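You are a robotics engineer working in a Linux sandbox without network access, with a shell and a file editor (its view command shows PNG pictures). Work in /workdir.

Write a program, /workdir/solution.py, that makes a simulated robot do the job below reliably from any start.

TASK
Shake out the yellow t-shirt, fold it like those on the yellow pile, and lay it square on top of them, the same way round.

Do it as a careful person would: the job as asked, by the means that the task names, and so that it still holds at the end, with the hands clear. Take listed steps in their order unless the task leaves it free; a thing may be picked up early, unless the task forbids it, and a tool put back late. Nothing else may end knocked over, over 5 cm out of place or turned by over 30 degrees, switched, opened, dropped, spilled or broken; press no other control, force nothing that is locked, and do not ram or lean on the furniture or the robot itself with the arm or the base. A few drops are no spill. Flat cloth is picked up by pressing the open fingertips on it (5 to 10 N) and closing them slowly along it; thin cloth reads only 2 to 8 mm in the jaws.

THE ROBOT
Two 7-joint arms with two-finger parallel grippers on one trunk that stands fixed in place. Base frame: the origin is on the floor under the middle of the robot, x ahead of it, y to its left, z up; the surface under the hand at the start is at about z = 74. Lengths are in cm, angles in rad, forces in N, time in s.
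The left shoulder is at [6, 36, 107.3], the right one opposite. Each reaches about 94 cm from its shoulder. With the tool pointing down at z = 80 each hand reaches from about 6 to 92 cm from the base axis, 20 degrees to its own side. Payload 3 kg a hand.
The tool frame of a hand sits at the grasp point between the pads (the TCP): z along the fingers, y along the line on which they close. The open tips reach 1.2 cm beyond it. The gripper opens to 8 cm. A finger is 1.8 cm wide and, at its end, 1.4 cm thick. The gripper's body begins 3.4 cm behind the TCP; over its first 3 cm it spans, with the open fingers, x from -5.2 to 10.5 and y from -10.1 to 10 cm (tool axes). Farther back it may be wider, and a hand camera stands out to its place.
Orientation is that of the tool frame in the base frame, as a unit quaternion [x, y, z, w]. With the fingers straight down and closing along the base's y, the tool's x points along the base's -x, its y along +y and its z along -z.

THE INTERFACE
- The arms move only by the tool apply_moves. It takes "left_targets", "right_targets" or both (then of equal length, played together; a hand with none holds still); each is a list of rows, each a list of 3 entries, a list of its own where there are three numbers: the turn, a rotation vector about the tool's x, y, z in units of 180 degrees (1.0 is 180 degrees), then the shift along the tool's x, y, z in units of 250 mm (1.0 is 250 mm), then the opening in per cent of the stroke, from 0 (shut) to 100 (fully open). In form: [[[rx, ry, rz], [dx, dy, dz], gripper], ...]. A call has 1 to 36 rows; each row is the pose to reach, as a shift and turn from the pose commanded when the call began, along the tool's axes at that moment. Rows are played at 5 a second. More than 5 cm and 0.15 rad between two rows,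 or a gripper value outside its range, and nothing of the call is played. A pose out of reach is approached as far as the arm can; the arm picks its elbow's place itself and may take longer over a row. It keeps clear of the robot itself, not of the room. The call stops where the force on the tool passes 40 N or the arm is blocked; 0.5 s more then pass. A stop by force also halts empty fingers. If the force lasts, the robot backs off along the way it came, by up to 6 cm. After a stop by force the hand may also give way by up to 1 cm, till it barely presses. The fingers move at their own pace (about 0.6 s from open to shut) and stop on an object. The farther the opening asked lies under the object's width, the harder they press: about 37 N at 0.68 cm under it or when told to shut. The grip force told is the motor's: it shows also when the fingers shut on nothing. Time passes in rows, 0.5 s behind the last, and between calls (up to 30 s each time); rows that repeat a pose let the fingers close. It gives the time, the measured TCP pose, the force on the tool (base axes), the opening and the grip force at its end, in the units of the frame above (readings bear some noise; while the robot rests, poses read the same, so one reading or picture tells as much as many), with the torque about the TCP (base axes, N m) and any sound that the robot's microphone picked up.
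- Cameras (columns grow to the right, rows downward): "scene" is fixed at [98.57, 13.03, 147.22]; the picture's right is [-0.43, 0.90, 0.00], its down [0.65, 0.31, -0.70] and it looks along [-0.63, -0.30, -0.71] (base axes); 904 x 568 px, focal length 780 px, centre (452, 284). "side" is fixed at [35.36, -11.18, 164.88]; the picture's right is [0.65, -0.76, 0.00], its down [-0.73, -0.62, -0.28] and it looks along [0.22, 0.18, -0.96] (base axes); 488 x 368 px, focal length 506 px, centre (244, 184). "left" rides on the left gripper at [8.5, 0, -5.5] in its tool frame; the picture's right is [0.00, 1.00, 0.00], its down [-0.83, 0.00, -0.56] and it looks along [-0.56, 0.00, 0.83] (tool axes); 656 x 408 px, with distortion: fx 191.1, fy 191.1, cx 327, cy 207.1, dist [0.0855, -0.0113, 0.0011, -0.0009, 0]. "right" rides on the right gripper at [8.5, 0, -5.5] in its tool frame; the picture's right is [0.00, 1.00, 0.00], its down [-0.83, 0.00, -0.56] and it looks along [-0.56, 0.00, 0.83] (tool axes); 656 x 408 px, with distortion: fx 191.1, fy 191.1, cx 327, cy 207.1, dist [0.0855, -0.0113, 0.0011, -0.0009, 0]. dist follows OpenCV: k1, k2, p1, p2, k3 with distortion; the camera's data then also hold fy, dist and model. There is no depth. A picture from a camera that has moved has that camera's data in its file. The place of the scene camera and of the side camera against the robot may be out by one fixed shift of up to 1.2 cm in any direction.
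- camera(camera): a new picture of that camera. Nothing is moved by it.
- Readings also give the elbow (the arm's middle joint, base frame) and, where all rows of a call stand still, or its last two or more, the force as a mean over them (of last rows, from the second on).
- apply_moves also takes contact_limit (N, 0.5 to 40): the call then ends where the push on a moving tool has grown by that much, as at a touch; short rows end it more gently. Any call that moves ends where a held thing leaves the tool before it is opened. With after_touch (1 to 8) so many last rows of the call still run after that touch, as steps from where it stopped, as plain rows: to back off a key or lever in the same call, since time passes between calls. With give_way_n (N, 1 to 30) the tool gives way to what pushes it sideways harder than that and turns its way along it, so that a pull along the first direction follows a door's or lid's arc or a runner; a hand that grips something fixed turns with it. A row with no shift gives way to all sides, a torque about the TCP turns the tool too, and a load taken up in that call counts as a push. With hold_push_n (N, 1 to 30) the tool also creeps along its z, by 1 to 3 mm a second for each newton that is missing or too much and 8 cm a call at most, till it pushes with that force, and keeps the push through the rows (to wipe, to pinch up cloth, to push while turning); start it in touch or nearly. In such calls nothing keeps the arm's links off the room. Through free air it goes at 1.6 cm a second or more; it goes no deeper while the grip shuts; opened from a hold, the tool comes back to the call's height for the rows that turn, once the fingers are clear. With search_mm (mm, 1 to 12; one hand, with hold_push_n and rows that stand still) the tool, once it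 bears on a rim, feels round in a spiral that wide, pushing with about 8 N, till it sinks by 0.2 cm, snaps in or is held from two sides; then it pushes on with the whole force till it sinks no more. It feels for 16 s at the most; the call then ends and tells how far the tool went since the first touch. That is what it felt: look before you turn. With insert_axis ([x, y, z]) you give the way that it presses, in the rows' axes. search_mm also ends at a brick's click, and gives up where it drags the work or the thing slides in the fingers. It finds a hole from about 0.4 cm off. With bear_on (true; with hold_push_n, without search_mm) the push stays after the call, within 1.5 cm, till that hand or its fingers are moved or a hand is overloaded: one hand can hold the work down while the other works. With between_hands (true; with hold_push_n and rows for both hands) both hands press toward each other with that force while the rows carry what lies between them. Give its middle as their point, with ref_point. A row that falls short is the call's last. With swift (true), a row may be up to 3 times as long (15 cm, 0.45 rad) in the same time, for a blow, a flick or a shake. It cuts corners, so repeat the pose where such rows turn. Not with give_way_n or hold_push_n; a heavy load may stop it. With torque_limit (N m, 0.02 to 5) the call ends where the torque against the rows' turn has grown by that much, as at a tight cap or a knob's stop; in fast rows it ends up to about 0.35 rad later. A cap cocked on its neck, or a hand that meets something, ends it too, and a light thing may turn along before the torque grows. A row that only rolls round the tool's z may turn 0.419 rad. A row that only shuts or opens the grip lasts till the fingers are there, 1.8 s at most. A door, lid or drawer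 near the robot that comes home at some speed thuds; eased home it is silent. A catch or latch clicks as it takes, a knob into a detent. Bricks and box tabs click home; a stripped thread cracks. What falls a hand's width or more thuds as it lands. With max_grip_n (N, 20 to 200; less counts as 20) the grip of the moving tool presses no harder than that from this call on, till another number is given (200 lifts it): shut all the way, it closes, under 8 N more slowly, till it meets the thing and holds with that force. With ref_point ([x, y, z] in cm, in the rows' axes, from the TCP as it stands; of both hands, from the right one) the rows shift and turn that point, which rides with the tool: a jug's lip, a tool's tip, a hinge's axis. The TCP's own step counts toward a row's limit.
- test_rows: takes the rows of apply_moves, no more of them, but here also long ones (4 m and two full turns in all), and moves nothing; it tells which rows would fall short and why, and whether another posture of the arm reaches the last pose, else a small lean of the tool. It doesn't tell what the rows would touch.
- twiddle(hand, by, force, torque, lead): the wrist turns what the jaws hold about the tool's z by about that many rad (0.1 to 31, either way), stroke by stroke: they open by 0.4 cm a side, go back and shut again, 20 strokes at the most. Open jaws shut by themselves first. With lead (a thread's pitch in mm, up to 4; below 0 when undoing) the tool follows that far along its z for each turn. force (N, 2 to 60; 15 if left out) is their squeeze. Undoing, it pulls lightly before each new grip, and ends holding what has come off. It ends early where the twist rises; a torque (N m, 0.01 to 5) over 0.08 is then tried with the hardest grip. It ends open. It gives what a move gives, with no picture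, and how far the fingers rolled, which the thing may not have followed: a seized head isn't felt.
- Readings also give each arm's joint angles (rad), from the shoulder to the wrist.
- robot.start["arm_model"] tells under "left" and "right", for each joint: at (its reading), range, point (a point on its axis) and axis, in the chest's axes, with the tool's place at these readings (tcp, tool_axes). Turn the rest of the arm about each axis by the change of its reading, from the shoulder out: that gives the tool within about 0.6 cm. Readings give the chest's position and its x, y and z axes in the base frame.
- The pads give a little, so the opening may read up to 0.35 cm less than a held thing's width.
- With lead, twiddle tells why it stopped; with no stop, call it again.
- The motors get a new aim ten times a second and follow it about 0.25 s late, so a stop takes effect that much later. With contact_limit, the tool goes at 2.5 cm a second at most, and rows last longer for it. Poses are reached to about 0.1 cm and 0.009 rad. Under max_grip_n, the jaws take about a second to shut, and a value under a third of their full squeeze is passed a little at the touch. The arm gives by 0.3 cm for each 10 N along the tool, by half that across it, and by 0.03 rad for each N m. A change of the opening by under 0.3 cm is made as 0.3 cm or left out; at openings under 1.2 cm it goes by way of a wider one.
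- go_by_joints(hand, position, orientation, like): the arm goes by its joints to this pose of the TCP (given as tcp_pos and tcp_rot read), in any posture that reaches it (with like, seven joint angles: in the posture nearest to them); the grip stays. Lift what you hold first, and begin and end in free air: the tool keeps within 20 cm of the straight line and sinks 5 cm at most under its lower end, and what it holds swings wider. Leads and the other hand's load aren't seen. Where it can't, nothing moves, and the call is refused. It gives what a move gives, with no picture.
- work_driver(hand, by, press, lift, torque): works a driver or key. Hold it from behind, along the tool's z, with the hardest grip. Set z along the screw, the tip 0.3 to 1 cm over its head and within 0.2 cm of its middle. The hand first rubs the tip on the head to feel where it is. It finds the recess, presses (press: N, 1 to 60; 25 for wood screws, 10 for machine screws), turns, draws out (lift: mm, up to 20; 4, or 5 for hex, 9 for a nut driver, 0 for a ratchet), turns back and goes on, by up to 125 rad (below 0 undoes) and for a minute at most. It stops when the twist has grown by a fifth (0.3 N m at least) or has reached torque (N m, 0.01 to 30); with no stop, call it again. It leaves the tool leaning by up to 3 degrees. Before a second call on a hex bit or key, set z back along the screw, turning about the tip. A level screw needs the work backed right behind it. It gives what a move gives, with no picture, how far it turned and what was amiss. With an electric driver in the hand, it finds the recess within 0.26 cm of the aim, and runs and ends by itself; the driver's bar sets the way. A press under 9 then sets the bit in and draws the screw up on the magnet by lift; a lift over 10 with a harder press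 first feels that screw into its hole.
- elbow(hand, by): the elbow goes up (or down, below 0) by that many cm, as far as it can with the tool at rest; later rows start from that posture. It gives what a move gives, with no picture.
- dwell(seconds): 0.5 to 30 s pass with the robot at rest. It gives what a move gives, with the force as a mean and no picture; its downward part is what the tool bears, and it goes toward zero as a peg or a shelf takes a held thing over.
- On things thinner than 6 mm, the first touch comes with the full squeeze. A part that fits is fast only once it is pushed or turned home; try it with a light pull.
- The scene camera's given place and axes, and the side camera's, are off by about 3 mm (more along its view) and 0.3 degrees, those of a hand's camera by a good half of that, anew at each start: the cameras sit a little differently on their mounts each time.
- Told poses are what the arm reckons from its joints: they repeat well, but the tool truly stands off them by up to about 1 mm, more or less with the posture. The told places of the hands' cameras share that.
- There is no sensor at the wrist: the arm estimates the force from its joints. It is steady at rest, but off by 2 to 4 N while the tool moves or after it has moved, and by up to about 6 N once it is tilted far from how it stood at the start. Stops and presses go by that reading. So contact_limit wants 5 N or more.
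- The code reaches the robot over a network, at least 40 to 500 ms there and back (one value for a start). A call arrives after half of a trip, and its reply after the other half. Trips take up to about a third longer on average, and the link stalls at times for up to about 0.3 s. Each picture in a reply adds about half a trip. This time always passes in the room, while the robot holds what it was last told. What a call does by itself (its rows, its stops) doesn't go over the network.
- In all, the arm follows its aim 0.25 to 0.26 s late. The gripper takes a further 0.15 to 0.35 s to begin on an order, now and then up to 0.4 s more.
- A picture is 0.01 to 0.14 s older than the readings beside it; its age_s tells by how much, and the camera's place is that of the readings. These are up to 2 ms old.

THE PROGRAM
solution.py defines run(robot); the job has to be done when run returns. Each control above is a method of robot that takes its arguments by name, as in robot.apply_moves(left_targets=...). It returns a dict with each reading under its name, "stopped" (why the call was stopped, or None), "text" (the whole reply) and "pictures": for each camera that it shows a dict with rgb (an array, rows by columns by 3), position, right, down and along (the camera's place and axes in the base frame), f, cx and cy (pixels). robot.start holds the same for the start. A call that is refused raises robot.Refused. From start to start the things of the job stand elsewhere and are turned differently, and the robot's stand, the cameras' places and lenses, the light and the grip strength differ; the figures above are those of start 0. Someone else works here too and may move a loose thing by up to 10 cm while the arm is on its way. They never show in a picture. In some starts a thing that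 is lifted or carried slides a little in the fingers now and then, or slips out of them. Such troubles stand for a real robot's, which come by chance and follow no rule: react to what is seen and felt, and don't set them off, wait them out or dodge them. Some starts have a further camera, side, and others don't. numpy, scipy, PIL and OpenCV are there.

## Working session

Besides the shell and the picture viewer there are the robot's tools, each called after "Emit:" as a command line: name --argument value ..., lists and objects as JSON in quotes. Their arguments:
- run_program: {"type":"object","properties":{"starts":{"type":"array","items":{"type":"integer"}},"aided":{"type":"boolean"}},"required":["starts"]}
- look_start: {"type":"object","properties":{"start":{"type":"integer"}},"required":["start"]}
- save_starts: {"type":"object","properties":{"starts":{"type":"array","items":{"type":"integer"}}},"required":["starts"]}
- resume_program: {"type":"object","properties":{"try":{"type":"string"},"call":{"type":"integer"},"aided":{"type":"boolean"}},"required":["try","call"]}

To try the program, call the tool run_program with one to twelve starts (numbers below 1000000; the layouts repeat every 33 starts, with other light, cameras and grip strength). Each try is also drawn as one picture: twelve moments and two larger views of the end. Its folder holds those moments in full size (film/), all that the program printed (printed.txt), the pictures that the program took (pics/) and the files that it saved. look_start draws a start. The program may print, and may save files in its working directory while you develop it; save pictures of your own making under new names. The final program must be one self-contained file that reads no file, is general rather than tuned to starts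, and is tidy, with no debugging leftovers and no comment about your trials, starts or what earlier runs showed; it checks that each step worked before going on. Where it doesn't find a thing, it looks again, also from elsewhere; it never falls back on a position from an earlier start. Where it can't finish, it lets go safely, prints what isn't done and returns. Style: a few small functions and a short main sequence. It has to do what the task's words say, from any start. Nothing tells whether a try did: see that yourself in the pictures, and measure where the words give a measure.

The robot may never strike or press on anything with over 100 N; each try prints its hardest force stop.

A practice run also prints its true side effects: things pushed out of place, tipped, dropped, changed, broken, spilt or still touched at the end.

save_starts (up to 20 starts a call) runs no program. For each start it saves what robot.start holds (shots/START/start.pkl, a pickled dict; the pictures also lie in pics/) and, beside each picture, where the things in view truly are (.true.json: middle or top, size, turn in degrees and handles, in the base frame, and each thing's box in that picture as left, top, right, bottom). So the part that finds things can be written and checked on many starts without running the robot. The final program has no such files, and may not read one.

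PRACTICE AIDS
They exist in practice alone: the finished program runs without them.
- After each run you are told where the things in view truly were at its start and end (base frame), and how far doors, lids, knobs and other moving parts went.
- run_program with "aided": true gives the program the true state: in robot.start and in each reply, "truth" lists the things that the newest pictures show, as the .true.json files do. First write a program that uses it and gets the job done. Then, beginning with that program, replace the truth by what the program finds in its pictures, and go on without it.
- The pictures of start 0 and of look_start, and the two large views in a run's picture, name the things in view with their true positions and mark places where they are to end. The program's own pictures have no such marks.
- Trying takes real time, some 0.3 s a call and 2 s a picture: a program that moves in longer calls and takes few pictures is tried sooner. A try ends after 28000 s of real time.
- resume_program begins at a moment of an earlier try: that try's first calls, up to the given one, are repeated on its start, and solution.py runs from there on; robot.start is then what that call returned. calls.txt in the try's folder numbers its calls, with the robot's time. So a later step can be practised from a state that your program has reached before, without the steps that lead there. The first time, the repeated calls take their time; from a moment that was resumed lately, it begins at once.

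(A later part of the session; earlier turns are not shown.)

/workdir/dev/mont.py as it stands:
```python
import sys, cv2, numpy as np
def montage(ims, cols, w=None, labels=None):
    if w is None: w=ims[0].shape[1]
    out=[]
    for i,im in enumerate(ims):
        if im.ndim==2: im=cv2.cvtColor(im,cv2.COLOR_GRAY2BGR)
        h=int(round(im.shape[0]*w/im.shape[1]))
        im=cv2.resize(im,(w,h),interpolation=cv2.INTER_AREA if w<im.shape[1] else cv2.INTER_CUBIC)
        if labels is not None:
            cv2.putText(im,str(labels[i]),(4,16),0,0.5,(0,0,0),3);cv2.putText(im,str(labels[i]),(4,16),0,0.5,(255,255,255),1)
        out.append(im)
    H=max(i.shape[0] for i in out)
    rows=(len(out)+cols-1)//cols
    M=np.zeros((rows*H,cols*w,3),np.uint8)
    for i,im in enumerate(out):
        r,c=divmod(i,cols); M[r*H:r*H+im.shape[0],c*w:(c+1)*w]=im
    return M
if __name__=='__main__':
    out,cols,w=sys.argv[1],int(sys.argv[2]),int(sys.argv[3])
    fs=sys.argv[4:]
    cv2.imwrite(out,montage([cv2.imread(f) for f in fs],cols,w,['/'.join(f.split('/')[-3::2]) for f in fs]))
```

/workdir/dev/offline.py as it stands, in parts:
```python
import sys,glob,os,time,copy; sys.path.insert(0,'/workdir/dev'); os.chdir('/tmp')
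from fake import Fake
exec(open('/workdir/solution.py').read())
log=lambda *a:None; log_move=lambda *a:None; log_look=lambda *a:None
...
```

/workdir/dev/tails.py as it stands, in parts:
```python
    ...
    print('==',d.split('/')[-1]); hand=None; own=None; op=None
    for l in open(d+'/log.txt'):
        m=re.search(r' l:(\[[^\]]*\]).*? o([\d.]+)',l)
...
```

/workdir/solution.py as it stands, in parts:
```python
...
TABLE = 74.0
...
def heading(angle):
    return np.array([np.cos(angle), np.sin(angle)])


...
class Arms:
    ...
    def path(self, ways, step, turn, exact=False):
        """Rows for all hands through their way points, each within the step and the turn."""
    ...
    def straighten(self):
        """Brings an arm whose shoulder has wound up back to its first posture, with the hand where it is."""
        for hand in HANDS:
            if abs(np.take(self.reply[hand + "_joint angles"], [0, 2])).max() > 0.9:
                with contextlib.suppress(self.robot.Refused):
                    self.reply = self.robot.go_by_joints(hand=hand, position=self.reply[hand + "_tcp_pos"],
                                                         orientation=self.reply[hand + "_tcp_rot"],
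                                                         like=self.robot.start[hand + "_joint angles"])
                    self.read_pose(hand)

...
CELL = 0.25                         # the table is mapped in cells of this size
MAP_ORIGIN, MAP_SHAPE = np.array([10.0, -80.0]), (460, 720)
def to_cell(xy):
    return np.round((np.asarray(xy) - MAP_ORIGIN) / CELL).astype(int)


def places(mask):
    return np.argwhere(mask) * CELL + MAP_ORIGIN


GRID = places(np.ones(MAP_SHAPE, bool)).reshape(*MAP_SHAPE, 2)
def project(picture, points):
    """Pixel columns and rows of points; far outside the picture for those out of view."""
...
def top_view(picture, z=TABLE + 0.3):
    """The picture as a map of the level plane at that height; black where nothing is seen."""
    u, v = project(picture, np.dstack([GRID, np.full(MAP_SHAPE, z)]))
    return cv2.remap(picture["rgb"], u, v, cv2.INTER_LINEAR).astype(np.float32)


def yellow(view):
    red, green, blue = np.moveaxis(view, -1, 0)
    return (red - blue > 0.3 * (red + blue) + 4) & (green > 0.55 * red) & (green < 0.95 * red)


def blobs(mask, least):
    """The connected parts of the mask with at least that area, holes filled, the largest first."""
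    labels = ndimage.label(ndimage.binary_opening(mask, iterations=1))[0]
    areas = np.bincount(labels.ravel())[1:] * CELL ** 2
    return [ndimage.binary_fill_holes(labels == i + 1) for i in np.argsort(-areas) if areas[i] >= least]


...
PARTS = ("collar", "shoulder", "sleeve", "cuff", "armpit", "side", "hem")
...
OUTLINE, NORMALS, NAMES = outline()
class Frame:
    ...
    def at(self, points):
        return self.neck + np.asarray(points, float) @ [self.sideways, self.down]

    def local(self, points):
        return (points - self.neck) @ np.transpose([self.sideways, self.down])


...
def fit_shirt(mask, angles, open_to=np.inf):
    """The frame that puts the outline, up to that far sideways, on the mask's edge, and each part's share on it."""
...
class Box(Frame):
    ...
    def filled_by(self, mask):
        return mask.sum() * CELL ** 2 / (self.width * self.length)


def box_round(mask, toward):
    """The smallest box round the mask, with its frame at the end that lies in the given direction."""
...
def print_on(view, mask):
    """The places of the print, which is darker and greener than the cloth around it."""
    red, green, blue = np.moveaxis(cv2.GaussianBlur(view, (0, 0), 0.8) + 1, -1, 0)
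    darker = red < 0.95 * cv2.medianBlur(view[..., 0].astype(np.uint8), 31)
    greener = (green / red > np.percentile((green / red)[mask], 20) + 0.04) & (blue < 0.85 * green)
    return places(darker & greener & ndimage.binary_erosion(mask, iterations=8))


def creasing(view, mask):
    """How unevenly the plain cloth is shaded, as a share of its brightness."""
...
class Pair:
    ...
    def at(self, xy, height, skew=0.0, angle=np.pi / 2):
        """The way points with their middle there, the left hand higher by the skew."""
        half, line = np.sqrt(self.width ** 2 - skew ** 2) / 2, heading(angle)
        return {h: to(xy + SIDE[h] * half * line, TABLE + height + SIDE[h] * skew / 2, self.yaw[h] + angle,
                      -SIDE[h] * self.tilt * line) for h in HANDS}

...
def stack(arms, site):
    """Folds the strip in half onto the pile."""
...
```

View /workdir/viz/rej.png

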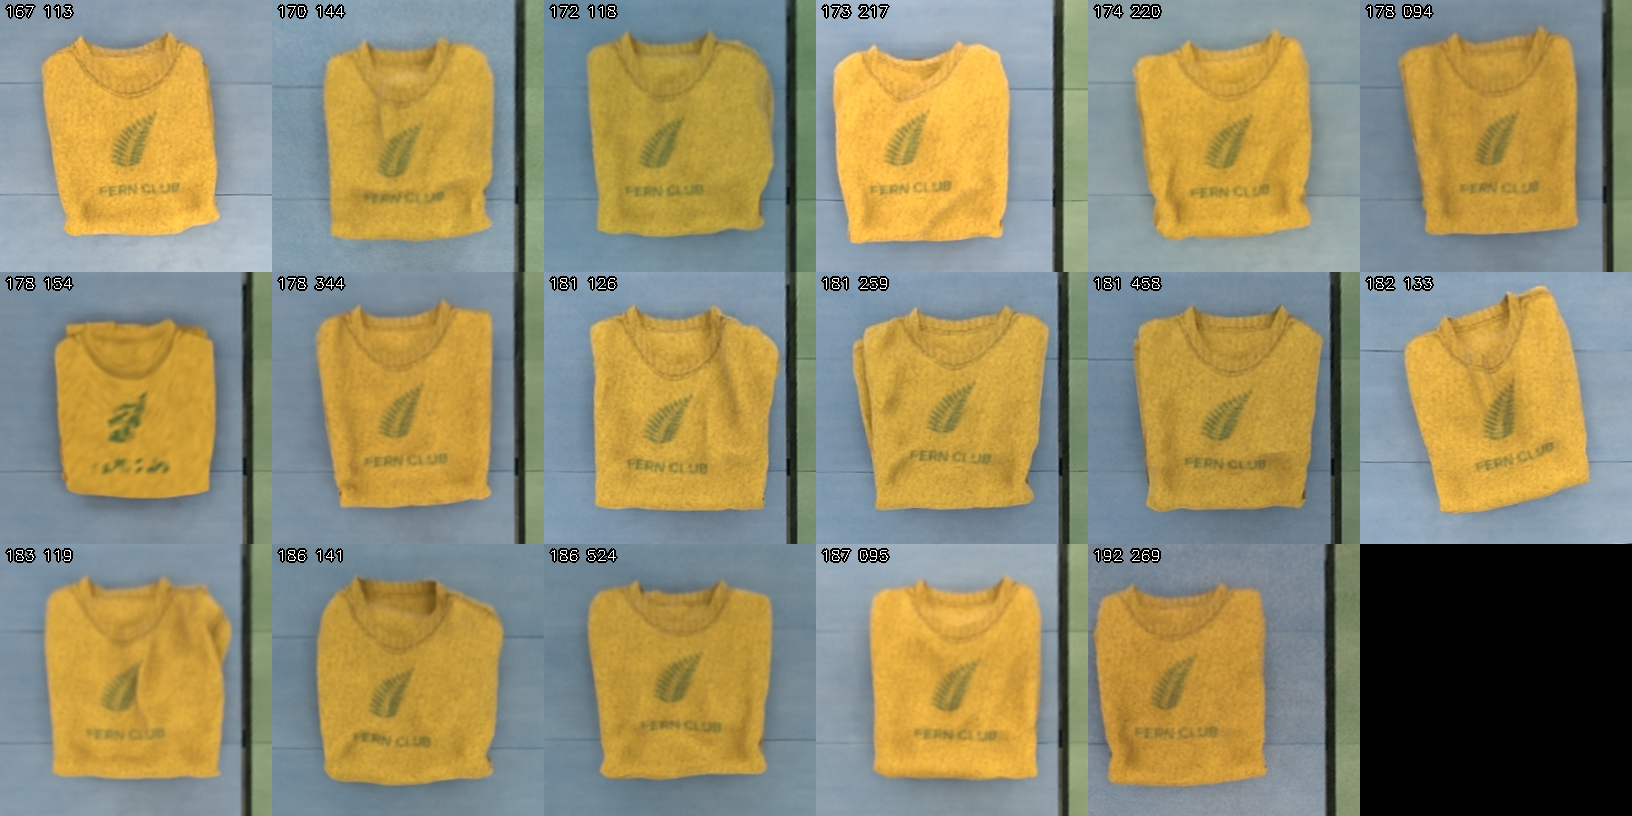

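```bash
cd /workdir && cat > /tmp/t41.py <<'E'
import sys,glob,os,re,json,ast; sys.path.insert(0,'/workdir/dev'); os.chdir('/tmp')
from mont import montage
exec(open('/workdir/solution.py').read())
def load(f):
    p={k:(np.array(v) if isinstance(v,list) else v) for k,v in json.load(open(f[:-3]+'json')).items() if k!='truth'}
    p['rgb']=cv2.imread(f)[...,::-1].copy(); return p
R=[]
for d in sorted(glob.glob('/workdir/runs/03[578]_*')):
    fs=sorted(glob.glob(d+'/pics/*_right.png'))[1:]; ls=sorted(glob.glob(d+'/pics/*_left.png'))
    num=lambda f:int(os.path.basename(f)[:3])
    p0=load(fs[3]); pm=p0['position'][:2]+[6.5,0]; strip=None
    for f in fs[4:]:
        p=load(f); lf=[l for l in ls if 0<num(f)-num(l)<=2]
        if lf:
            views=[top_view(q,TABLE+0.8) for q in (load(lf[0]),p)]
            ms=[[b for b in blobs(yellow(v)&(GRID[...,0]<100)&(GRID[...,0]>pm[0]-23)&(GRID[...,1]<pm[1]+86),600) if box_round(b,heading(0)).length+box_round(b,heading(0)).width>60] for v in views]
            if not all(ms): continue
            mask=ms[0][0]&ms[1][0]; s=box_round(mask,heading(-np.pi/2))
            if s.filled_by(mask)>0.86 and s.width<25 and s.length<52:
                mk=s.local(print_on(views[1],mask))
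                if len(mk)>30:
                    g=s.at(np.stack(np.meshgrid(np.arange(-2,28,0.17),np.arange(-13,13,0.17),indexing='ij')[::-1],-1))
                    u,w=project(p,np.dstack([g,np.full(g.shape[:2],74.8)]))
                    if strip and abs(strip['x']-mk[:,0].mean())>0.35: R.append(strip)
                    strip=dict(n=d[23:]+'/'+str(num(f)),w=s.width,fill=s.filled_by(mask),x=mk[:,0].mean(),c=100*creasing(views[1],mask),im=cv2.remap(p['rgb'],u,w,cv2.INTER_CUBIC)[...,::-1].copy(),st=None)
        elif strip and abs(p['position'][2]-116.2)<2:
            v=top_view(p,79.0); b=blobs(yellow(v)&(GRID[...,0]<100)&(abs(GRID[...,1])<70)&(GRID[...,0]>pm[0]-23),30)
            if len(b)==1 and b[0].sum()*CELL**2<650:
                mask=b[0]; s=box_round(mask,heading(0)); g=s.at(np.stack(np.meshgrid(np.arange(-2,28,0.17),np.arange(-13,13,0.17),indexing='ij')[::-1],-1))
                u,w=project(p,np.dstack([g,np.full(g.shape[:2],79.0)])); strip['st']=(cv2.remap(p['rgb'],u,w,cv2.INTER_CUBIC)[...,::-1].copy(),100*creasing(v,mask),s.width); R.append(strip); strip=None
    if strip: R.append(strip)
import pickle; pickle.dump(R,open('/tmp/R41.pkl','wb'))
R.sort(key=lambda r:r['x'])
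ims=[np.vstack([r['im'],r['st'][0] if r['st'] else 0*r['im']]) for r in R]
for im,r in zip(ims,R):
    cv2.putText(im,f"x{r['x']:.1f} w{r['w']:.1f} f{100*r['fill']:.0f} c{r['c']:.1f}",(1,172),0,0.38,(255,255,255),1)
    if r['st']: cv2.putText(im,f"c{r['st'][1]:.1f} w{r['st'][2]:.1f}",(1,350),0,0.4,(255,255,255),1)
print(len(R))
cv2.imwrite('/workdir/viz/ss1.png',montage(ims[:33],11,labels=[r['n'] for r in R[:33]]))
cv2.imwrite('/workdir/viz/ss2.png',montage(ims[33:],11,labels=[r['n'] for r in R[33:]]))
E
python3 /tmp/t41.py
```

```text
47
```

View /workdir/viz/ss1.png

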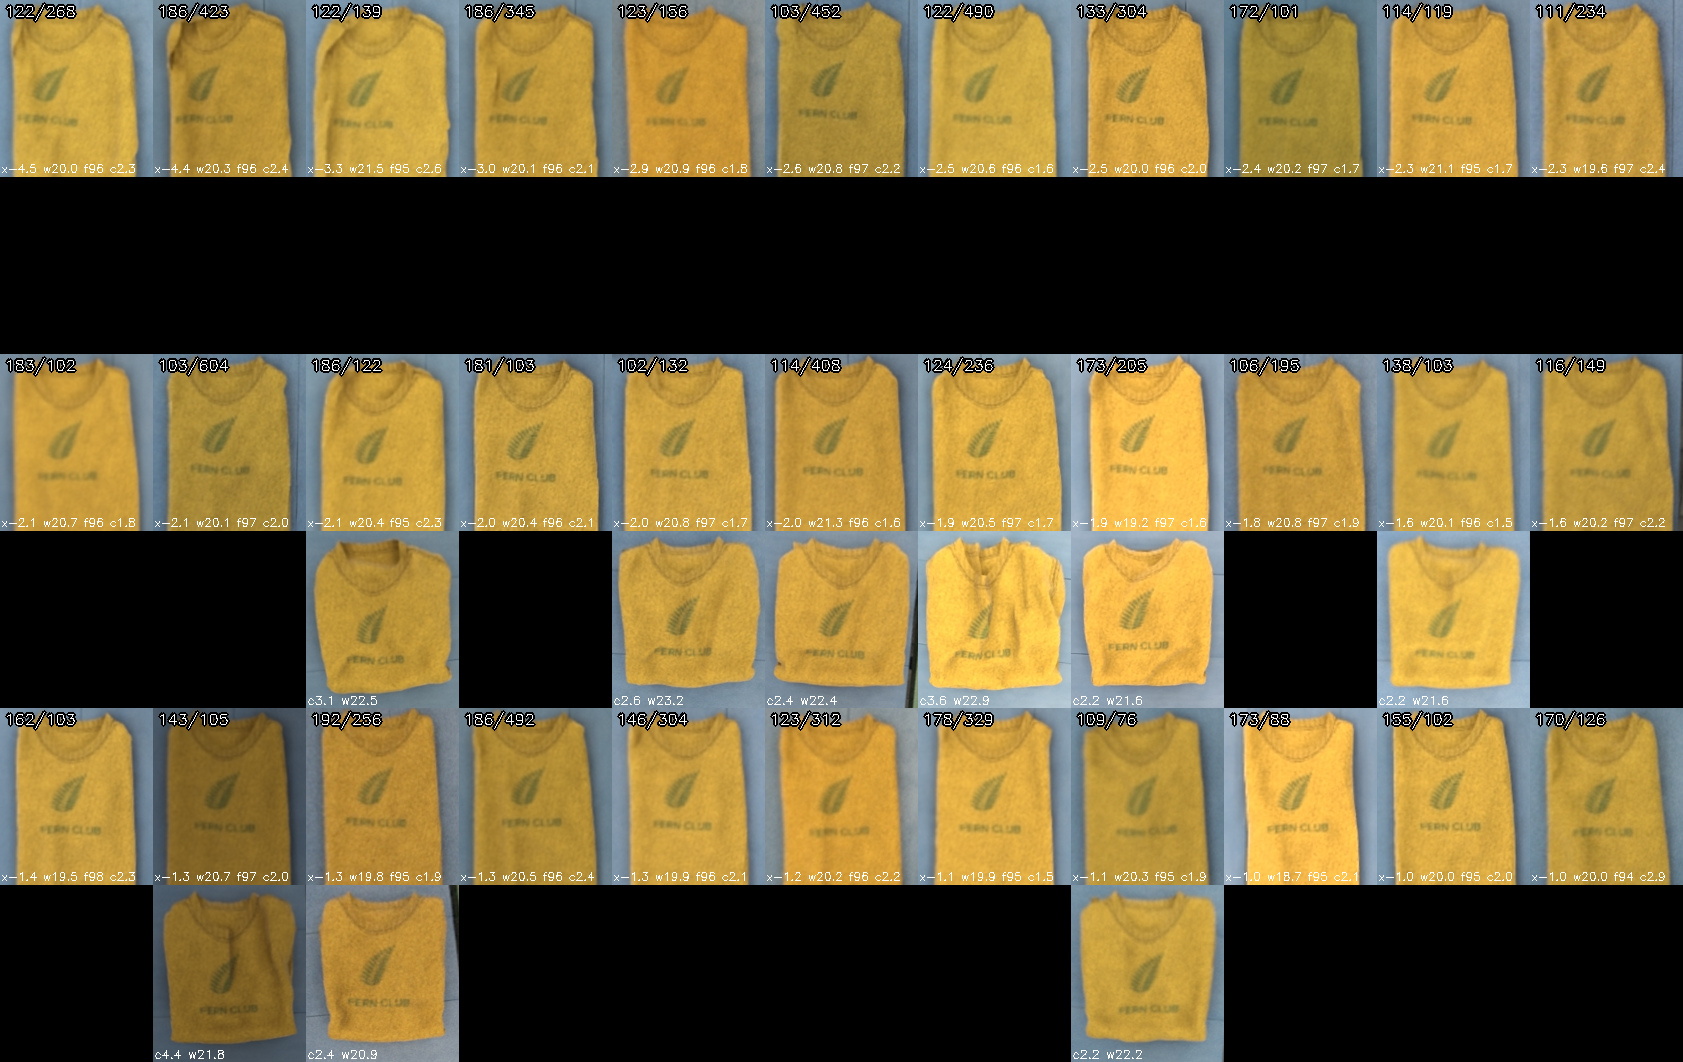

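View /workdir/viz/ss2.png

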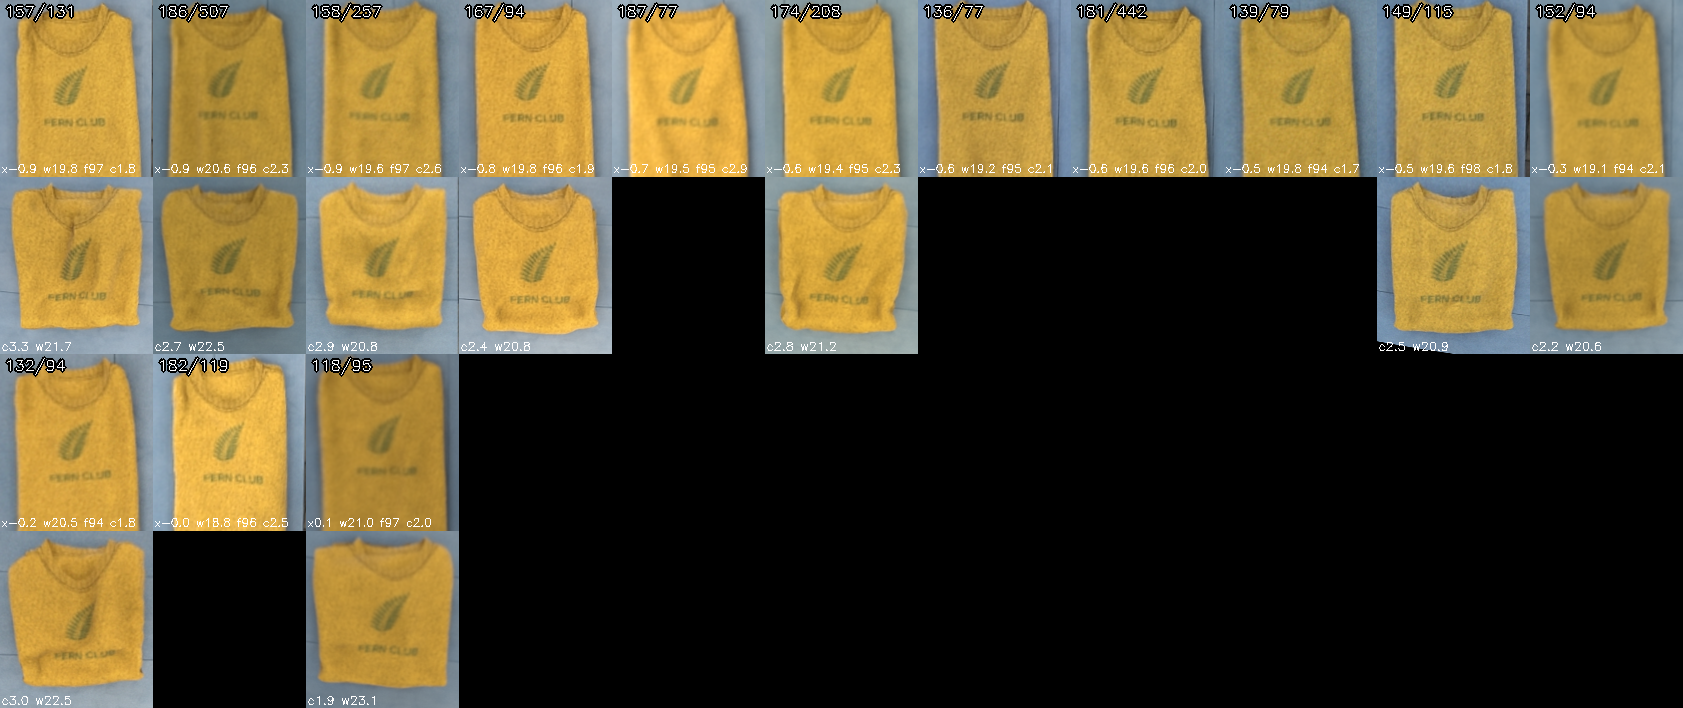

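```bash
cd /workdir && cat > /tmp/t42.py <<'E'
import sys,glob,os,re,json,ast,pickle; sys.path.insert(0,'/workdir/dev'); os.chdir('/tmp')
from mont import montage
exec(open('/workdir/solution.py').read())
def load(f):
    p={k:(np.array(v) if isinstance(v,list) else v) for k,v in json.load(open(f[:-3]+'json')).items() if k!='truth'}
    p['rgb']=cv2.imread(f)[...,::-1].copy(); return p
S=[]
for d in sorted(glob.glob('/workdir/runs/03[1257]_*')):
    L=open(d+'/log.txt').read().split('\n'); last=None
    for l in L:
        m=re.match(r'\[(\d+)\] look right',l)
        if m: last=int(m[1])
        if l.startswith('site'): h=ast.literal_eval(l[l.rindex('['):])[2]
        if l.startswith('pile') or l.startswith('site'): pm=np.array(ast.literal_eval(l[5:l.index(']')+1]))
        if l.startswith('stack'): S.append((f'{d[15:17]}_{d[23:]}',glob.glob(f'{d}/c{last:03d}_*.png')[0]))
for s,n in [(167,113),(170,144),(172,118),(173,217),(174,220),(178,94),(178,344),(181,120),(181,259),(181,458),(182,133),(183,119),(186,135),(186,519),(187,95),(192,269)]:
    S.append((f'38_{s}',f'/workdir/runs/038_start{s}/pics/{n:03d}_right.png'))
R=[]
for name,f in S:
    p=load(f); v=top_view(p,79.0); mask=min(blobs(yellow(v),200),key=lambda b:np.linalg.norm(places(b).mean(0)-p['position'][:2]-[6,0]))
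    R.append((name,p,v,mask))
pickle.dump(R,open('/tmp/R42.pkl','wb')); print(len(R))
E
python3 /tmp/t42.py; cat > /tmp/t43.py <<'E'
import sys,glob,os,pickle; sys.path.insert(0,'/workdir/dev'); os.chdir('/tmp')
from mont import montage
exec(open('/workdir/solution.py').read())
R=pickle.load(open('/tmp/R42.pkl','rb')); O=[]
for name,p,view,mask in R:
    box=box_round(mask,heading(0))
    marked=np.zeros(MAP_SHAPE,bool); marked[tuple(to_cell(print_on(view,mask)).T)]=True
    loc=box.local(GRID)
    collar=np.hypot(loc[...,0]/8.0,loc[...,1]/8.8)<1
    plain=ndimage.binary_erosion(mask,iterations=6)&~ndimage.binary_dilation(marked,iterations=2)&~collar&(loc[...,1]<box.length-5)
    light=np.log(cv2.GaussianBlur(view,(0,0),0.8)[...,:2].sum(-1)+2)
    blur=lambda f,s:cv2.GaussianBlur(np.float32(f),(0,0),s)[plain]
    fine,broad=(blur(light*plain,s)/blur(plain,s) for s in (1.5,7)); c=fine-broad
    g=box.at(np.stack(np.meshgrid(np.arange(-2,27,0.15),np.arange(-13,13,0.15),indexing='ij')[::-1],-1))
    u,w=project(p,np.dstack([g,np.full(g.shape[:2],79.0)])); im=cv2.remap(p['rgb'],u,w,cv2.INTER_CUBIC)[...,::-1].copy()
    a=100*np.sqrt((c**2).mean()); q=100*(np.percentile(c,99)-np.percentile(c,1))
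    cv2.putText(im,f"{100*creasing(view,mask):.1f} r{a:.1f} q{q:.0f}",(1,190),0,0.45,(255,255,255),1)
    O.append((a,name,im))
O.sort(key=lambda r:r[0]); cv2.imwrite('/workdir/viz/crease.png',montage([r[2] for r in O],10,labels=[r[1] for r in O]))
E
python3 /tmp/t43.py
```

```text
63
```

View /workdir/viz/crease.png

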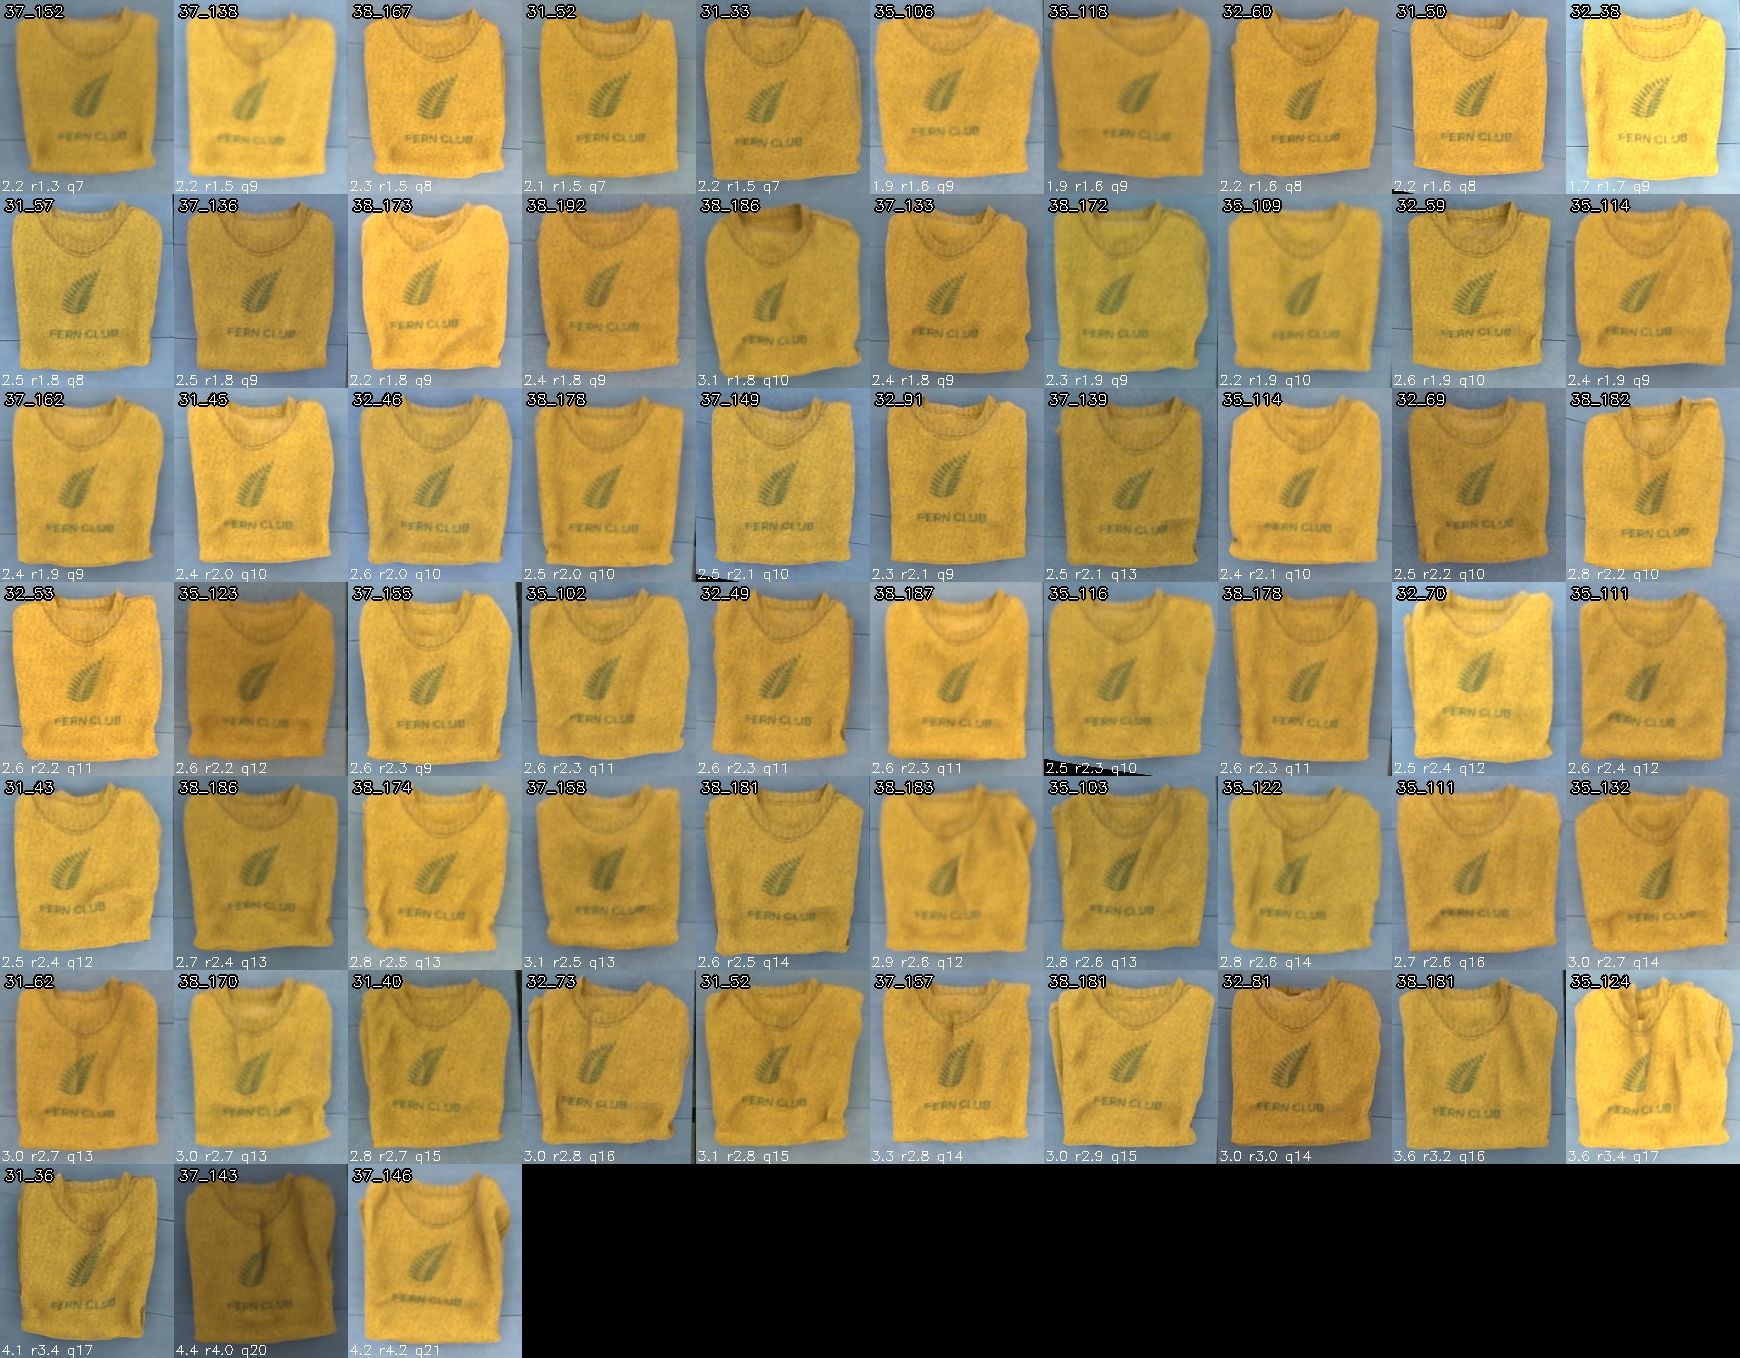

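```bash
cd /workdir && cat > /tmp/t44.py <<'E'
import sys,glob,os,pickle,json; sys.path.insert(0,'/workdir/dev'); os.chdir('/tmp')
exec(open('/workdir/solution.py').read())
def load(f):
    p={k:(np.array(v) if isinstance(v,list) else v) for k,v in json.load(open(f[:-3]+'json')).items() if k!='truth'}
    p['rgb']=cv2.imread(f)[...,::-1].copy(); return p
def r(view,mask,er=6,di=2,end=5):
    box=box_round(mask,heading(0))
    marked=np.zeros(MAP_SHAPE,bool); marked[tuple(to_cell(print_on(view,mask)).T)]=True
    loc=box.local(GRID)
    plain=ndimage.binary_erosion(mask,iterations=er)&~ndimage.binary_dilation(marked,iterations=di)&(np.hypot(loc[...,0],loc[...,1])>8.5)&(loc[...,1]<box.length-end)
    light=np.log(cv2.GaussianBlur(view,(0,0),0.8)[...,:2].sum(-1)+2)
    blur=lambda f,s:cv2.GaussianBlur(np.float32(f),(0,0),s)[plain]
    fine,broad=(blur(light*plain,s)/blur(plain,s) for s in (1.5,7))
    return 100*np.sqrt(((fine-broad)**2).mean())
R=pickle.load(open('/tmp/R42.pkl','rb')); O=[]
for name,p,view,mask in R:
    d=f'/workdir/runs/0{name[:2]}_start{name[3:]}'
    q=load(sorted(glob.glob(d+'/pics/*_right.png'))[4]); v=top_view(q,77.4); m=min(blobs(yellow(v),200),key=lambda b:np.linalg.norm(places(b).mean(0)-q['position'][:2]-[6,0]))
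    O.append((r(view,mask),r(v,m),r(view,mask,7,3),name))
O.sort(); print(' | '.join(f'{n} {a:.2f} p{b:.1f} {c:.2f}' for a,b,c,n in O)); A=np.array([o[:2] for o in O]); print(np.corrcoef(A.T)[0,1],A[:,1].mean(),A[:,1].std())
E
python3 /tmp/t44.py
```

```text
37_152 1.31 p1.4 1.26 | 31_33 1.45 p1.4 1.45 | 37_138 1.46 p1.1 1.41 | 38_167 1.52 p1.3 1.47 | 31_52 1.52 p1.3 1.48 | 35_118 1.53 p1.3 1.48 | 35_106 1.58 p1.4 1.50 | 32_60 1.60 p1.3 1.55 | 31_50 1.62 p1.3 1.48 | 32_38 1.75 p0.7 1.65 | 31_57 1.77 p1.3 1.74 | 37_136 1.77 p1.4 1.69 | 38_173 1.80 p1.2 1.76 | 38_186 1.82 p1.3 1.81 | 38_192 1.83 p1.3 1.75 | 37_133 1.85 p1.3 1.72 | 38_172 1.88 p1.3 1.83 | 35_109 1.91 p1.2 1.87 | 32_59 1.91 p1.3 1.88 | 35_114 1.94 p1.3 1.83 | 37_162 1.95 p1.4 1.85 | 31_45 1.95 p1.3 1.91 | 32_46 1.98 p1.3 1.90 | 38_178 2.01 p1.3 1.93 | 37_149 2.06 p1.4 1.97 | 32_91 2.12 p1.4 2.12 | 35_114 2.14 p1.3 2.07 | 37_139 2.15 p1.4 2.12 | 32_69 2.16 p1.4 2.08 | 38_182 2.20 p1.4 2.11 | 32_53 2.20 p1.2 2.12 | 35_123 2.23 p1.5 2.15 | 32_49 2.26 p1.4 2.21 | 37_155 2.26 p1.3 2.20 | 35_102 2.27 p1.3 2.22 | 38_187 2.30 p1.4 2.26 | 35_116 2.31 p1.3 2.27 | 32_70 2.33 p1.4 2.31 | 38_178 2.34 p1.3 2.28 | 35_111 2.40 p1.4 2.31 | 31_43 2.41 p1.3 2.43 | 38_186 2.44 p1.3 2.44 | 38_174 2.49 p1.2 2.40 | 38_181 2.53 p1.3 2.39 | 37_158 2.54 p1.4 2.49 | 35_103 2.54 p1.5 2.42 | 38_183 2.58 p1.2 2.50 | 35_122 2.62 p1.2 2.60 | 35_111 2.65 p1.4 2.51 | 35_132 2.66 p1.4 2.55 | 31_62 2.66 p1.4 2.67 | 38_170 2.69 p1.3 2.70 | 31_40 2.70 p1.4 2.69 | 31_52 2.82 p1.3 2.70 | 32_73 2.82 p1.4 2.53 | 38_181 2.83 p1.3 2.85 | 37_157 2.84 p1.4 2.87 | 32_81 2.98 p1.4 2.93 | 38_181 3.20 p1.3 3.25 | 35_124 3.39 p1.3 3.35 | 31_36 3.51 p1.4 3.58 | 37_143 4.06 p1.3 4.09 | 37_146 4.20 p1.3 4.24
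0.19619264946801288 1.3232073 0.10825029
```

```bash
cd /workdir && cat > /tmp/t45.py <<'E'
import sys,glob,os,json; sys.path.insert(0,'/workdir/dev'); os.chdir('/tmp')
from mont import montage
exec(open('/workdir/solution.py').read())
def load(f):
    p={k:(np.array(v) if isinstance(v,list) else v) for k,v in json.load(open(f[:-3]+'json')).items() if k!='truth'}
    p['rgb']=cv2.imread(f)[...,::-1].copy(); return p
ims=[];lab=[]
for s,n,py in [(186,62,-43),(186,76,-43),(186,90,-43),(186,310,-43),(186,322,-43),(186,390,-43),(186,400,-43),(186,468,-43),(186,480,-43),(181,77,-18),(181,89,-18),(181,232,-18)]:
    d=f'/workdir/runs/038_start{s}/pics/'; pr=load(d+f'{n:03d}_right.png'); pl=load([f for f in (d+f'{n-k:03d}_left.png' for k in (1,2)) if os.path.exists(f)][0])
    views=[top_view(p) for p in (pl,pr)]; room=(GRID[...,0]>33)&(GRID[...,0]<100)&(GRID[...,1]>py+13)&(GRID[...,1]<py+86)
    mask=blobs(yellow(views[0])&room,100)[0]&blobs(yellow(views[1])&room,100)[0]
    im=np.clip(views[1],0,255).astype(np.uint8)[...,::-1].copy(); im=cv2.resize(im,None,fx=2,fy=2,interpolation=cv2.INTER_CUBIC)
    out=[]
    for o,c in ((np.inf,(255,0,0)),(10,(0,0,255))):
        fr,fits=fit_shirt(mask,range(72,112,4),o)
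        for q in (fr.at(OUTLINE)-MAP_ORIGIN)/CELL*2: cv2.circle(im,(int(q[1]),int(q[0])),1,c,-1)
        out.append((fr.neck.round(1).tolist(),round(np.degrees(fr.angle),1),[round(float(fits[k,-1]),1) for k in PARTS]))
    for q in (fr.at([(-10.1,k) for k in range(0,47)])-MAP_ORIGIN)/CELL*2: cv2.circle(im,(int(q[1]),int(q[0])),1,(0,255,0),-1)
    print(s,n,out)
    c=(2*to_cell(places(mask).mean(0))); im=im[max(c[0]-170,0):c[0]+230,c[1]-230:c[1]+230][::-1,::-1].copy(); ims.append(cv2.resize(im,(460,400))); lab.append(f'{s}/{n}')
cv2.imwrite('/workdir/viz/fits.png',montage(ims,4,labels=lab))
E
python3 /tmp/t45.py; python3 /tmp/seq.py 038_start178 56 -28 s178; python3 /tmp/seq.py 038_start192 61 -38 s192; python3 /tmp/seq.py 038_start174 56 -43 s174; python3 - <<'E'
import cv2,numpy as np
cv2.imwrite('/workdir/viz/s3.png',np.vstack([cv2.imread(f'/workdir/viz/s{n}.png') for n in (178,192,174)]))
E
```

```text
186 62 [([42.3, -16.3], np.float64(82.2), [1.0, 1.0, 1.0, 0.9, 0.8, 0.4, 0.0]), ([42.2, -16.3], np.float64(82.0), [1.0, 1.0, 1.0, 0.9, 0.8, 0.4, 0.0])]
186 76 [([43.3, -16.0], np.float64(87.1), [1.0, 1.0, 1.0, 0.9, 0.8, 0.4, 0.1]), ([43.3, -16.0], np.float64(87.1), [1.0, 1.0, 1.0, 0.9, 0.8, 0.4, 0.1])]
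186 90 [([43.4, -17.0], np.float64(92.9), [1.0, 1.0, 1.0, 0.9, 0.8, 0.7, 0.8]), ([43.4, -17.0], np.float64(92.9), [1.0, 1.0, 1.0, 0.9, 0.8, 0.7, 0.8])]
186 310 [([54.4, -14.6], np.float64(93.9), [0.9, 0.5, 0.0, 0.0, 0.0, 0.0, 0.0]), ([41.4, -15.3], np.float64(81.5), [0.4, 1.0, 1.0, 0.9, 0.7, 0.9, 0.0])]
186 322 [([43.7, -15.6], np.float64(87.9), [1.0, 1.0, 0.9, 0.9, 1.0, 1.0, 0.9]), ([43.7, -15.6], np.float64(87.9), [1.0, 1.0, 0.9, 0.9, 1.0, 1.0, 0.9])]
186 390 [([42.1, -16.5], np.float64(82.1), [1.0, 1.0, 1.0, 0.9, 0.8, 0.9, 0.0]), ([42.0, -16.2], np.float64(81.8), [1.0, 1.0, 1.0, 0.9, 0.8, 0.9, 0.0])]
186 400 [([42.1, -15.2], np.float64(87.4), [1.0, 1.0, 0.8, 0.8, 0.7, 1.0, 0.7]), ([42.1, -15.2], np.float64(87.4), [1.0, 1.0, 0.8, 0.8, 0.7, 1.0, 0.7])]
186 468 [([43.6, -19.2], np.float64(83.6), [0.0, 0.4, 1.0, 0.9, 1.0, 1.0, 1.0]), ([43.7, -19.2], np.float64(83.8), [0.0, 0.4, 1.0, 0.9, 1.0, 1.0, 1.0])]
186 480 [([43.8, -16.3], np.float64(89.4), [1.0, 1.0, 1.0, 0.9, 0.8, 1.0, 1.0]), ([43.8, -16.3], np.float64(89.4), [1.0, 1.0, 1.0, 0.9, 0.8, 1.0, 1.0])]
181 77 [([44.7, -1.0], np.float64(89.3), [1.0, 1.0, 1.0, 0.9, 0.8, 1.0, 1.0]), ([44.7, -1.0], np.float64(89.3), [1.0, 1.0, 1.0, 0.9, 0.8, 1.0, 1.0])]
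181 89 [([44.1, -0.9], np.float64(89.4), [1.0, 1.0, 1.0, 0.9, 0.7, 1.0, 1.0]), ([44.1, -0.9], np.float64(89.4), [1.0, 1.0, 1.0, 0.9, 0.7, 1.0, 1.0])]
181 232 [([45.5, -0.3], np.float64(91.3), [1.0, 1.0, 1.0, 0.9, 1.0, 1.0, 1.0]), ([45.5, -0.3], np.float64(91.3), [1.0, 1.0, 1.0, 0.9, 1.0, 1.0, 1.0])]
43
32
29
```

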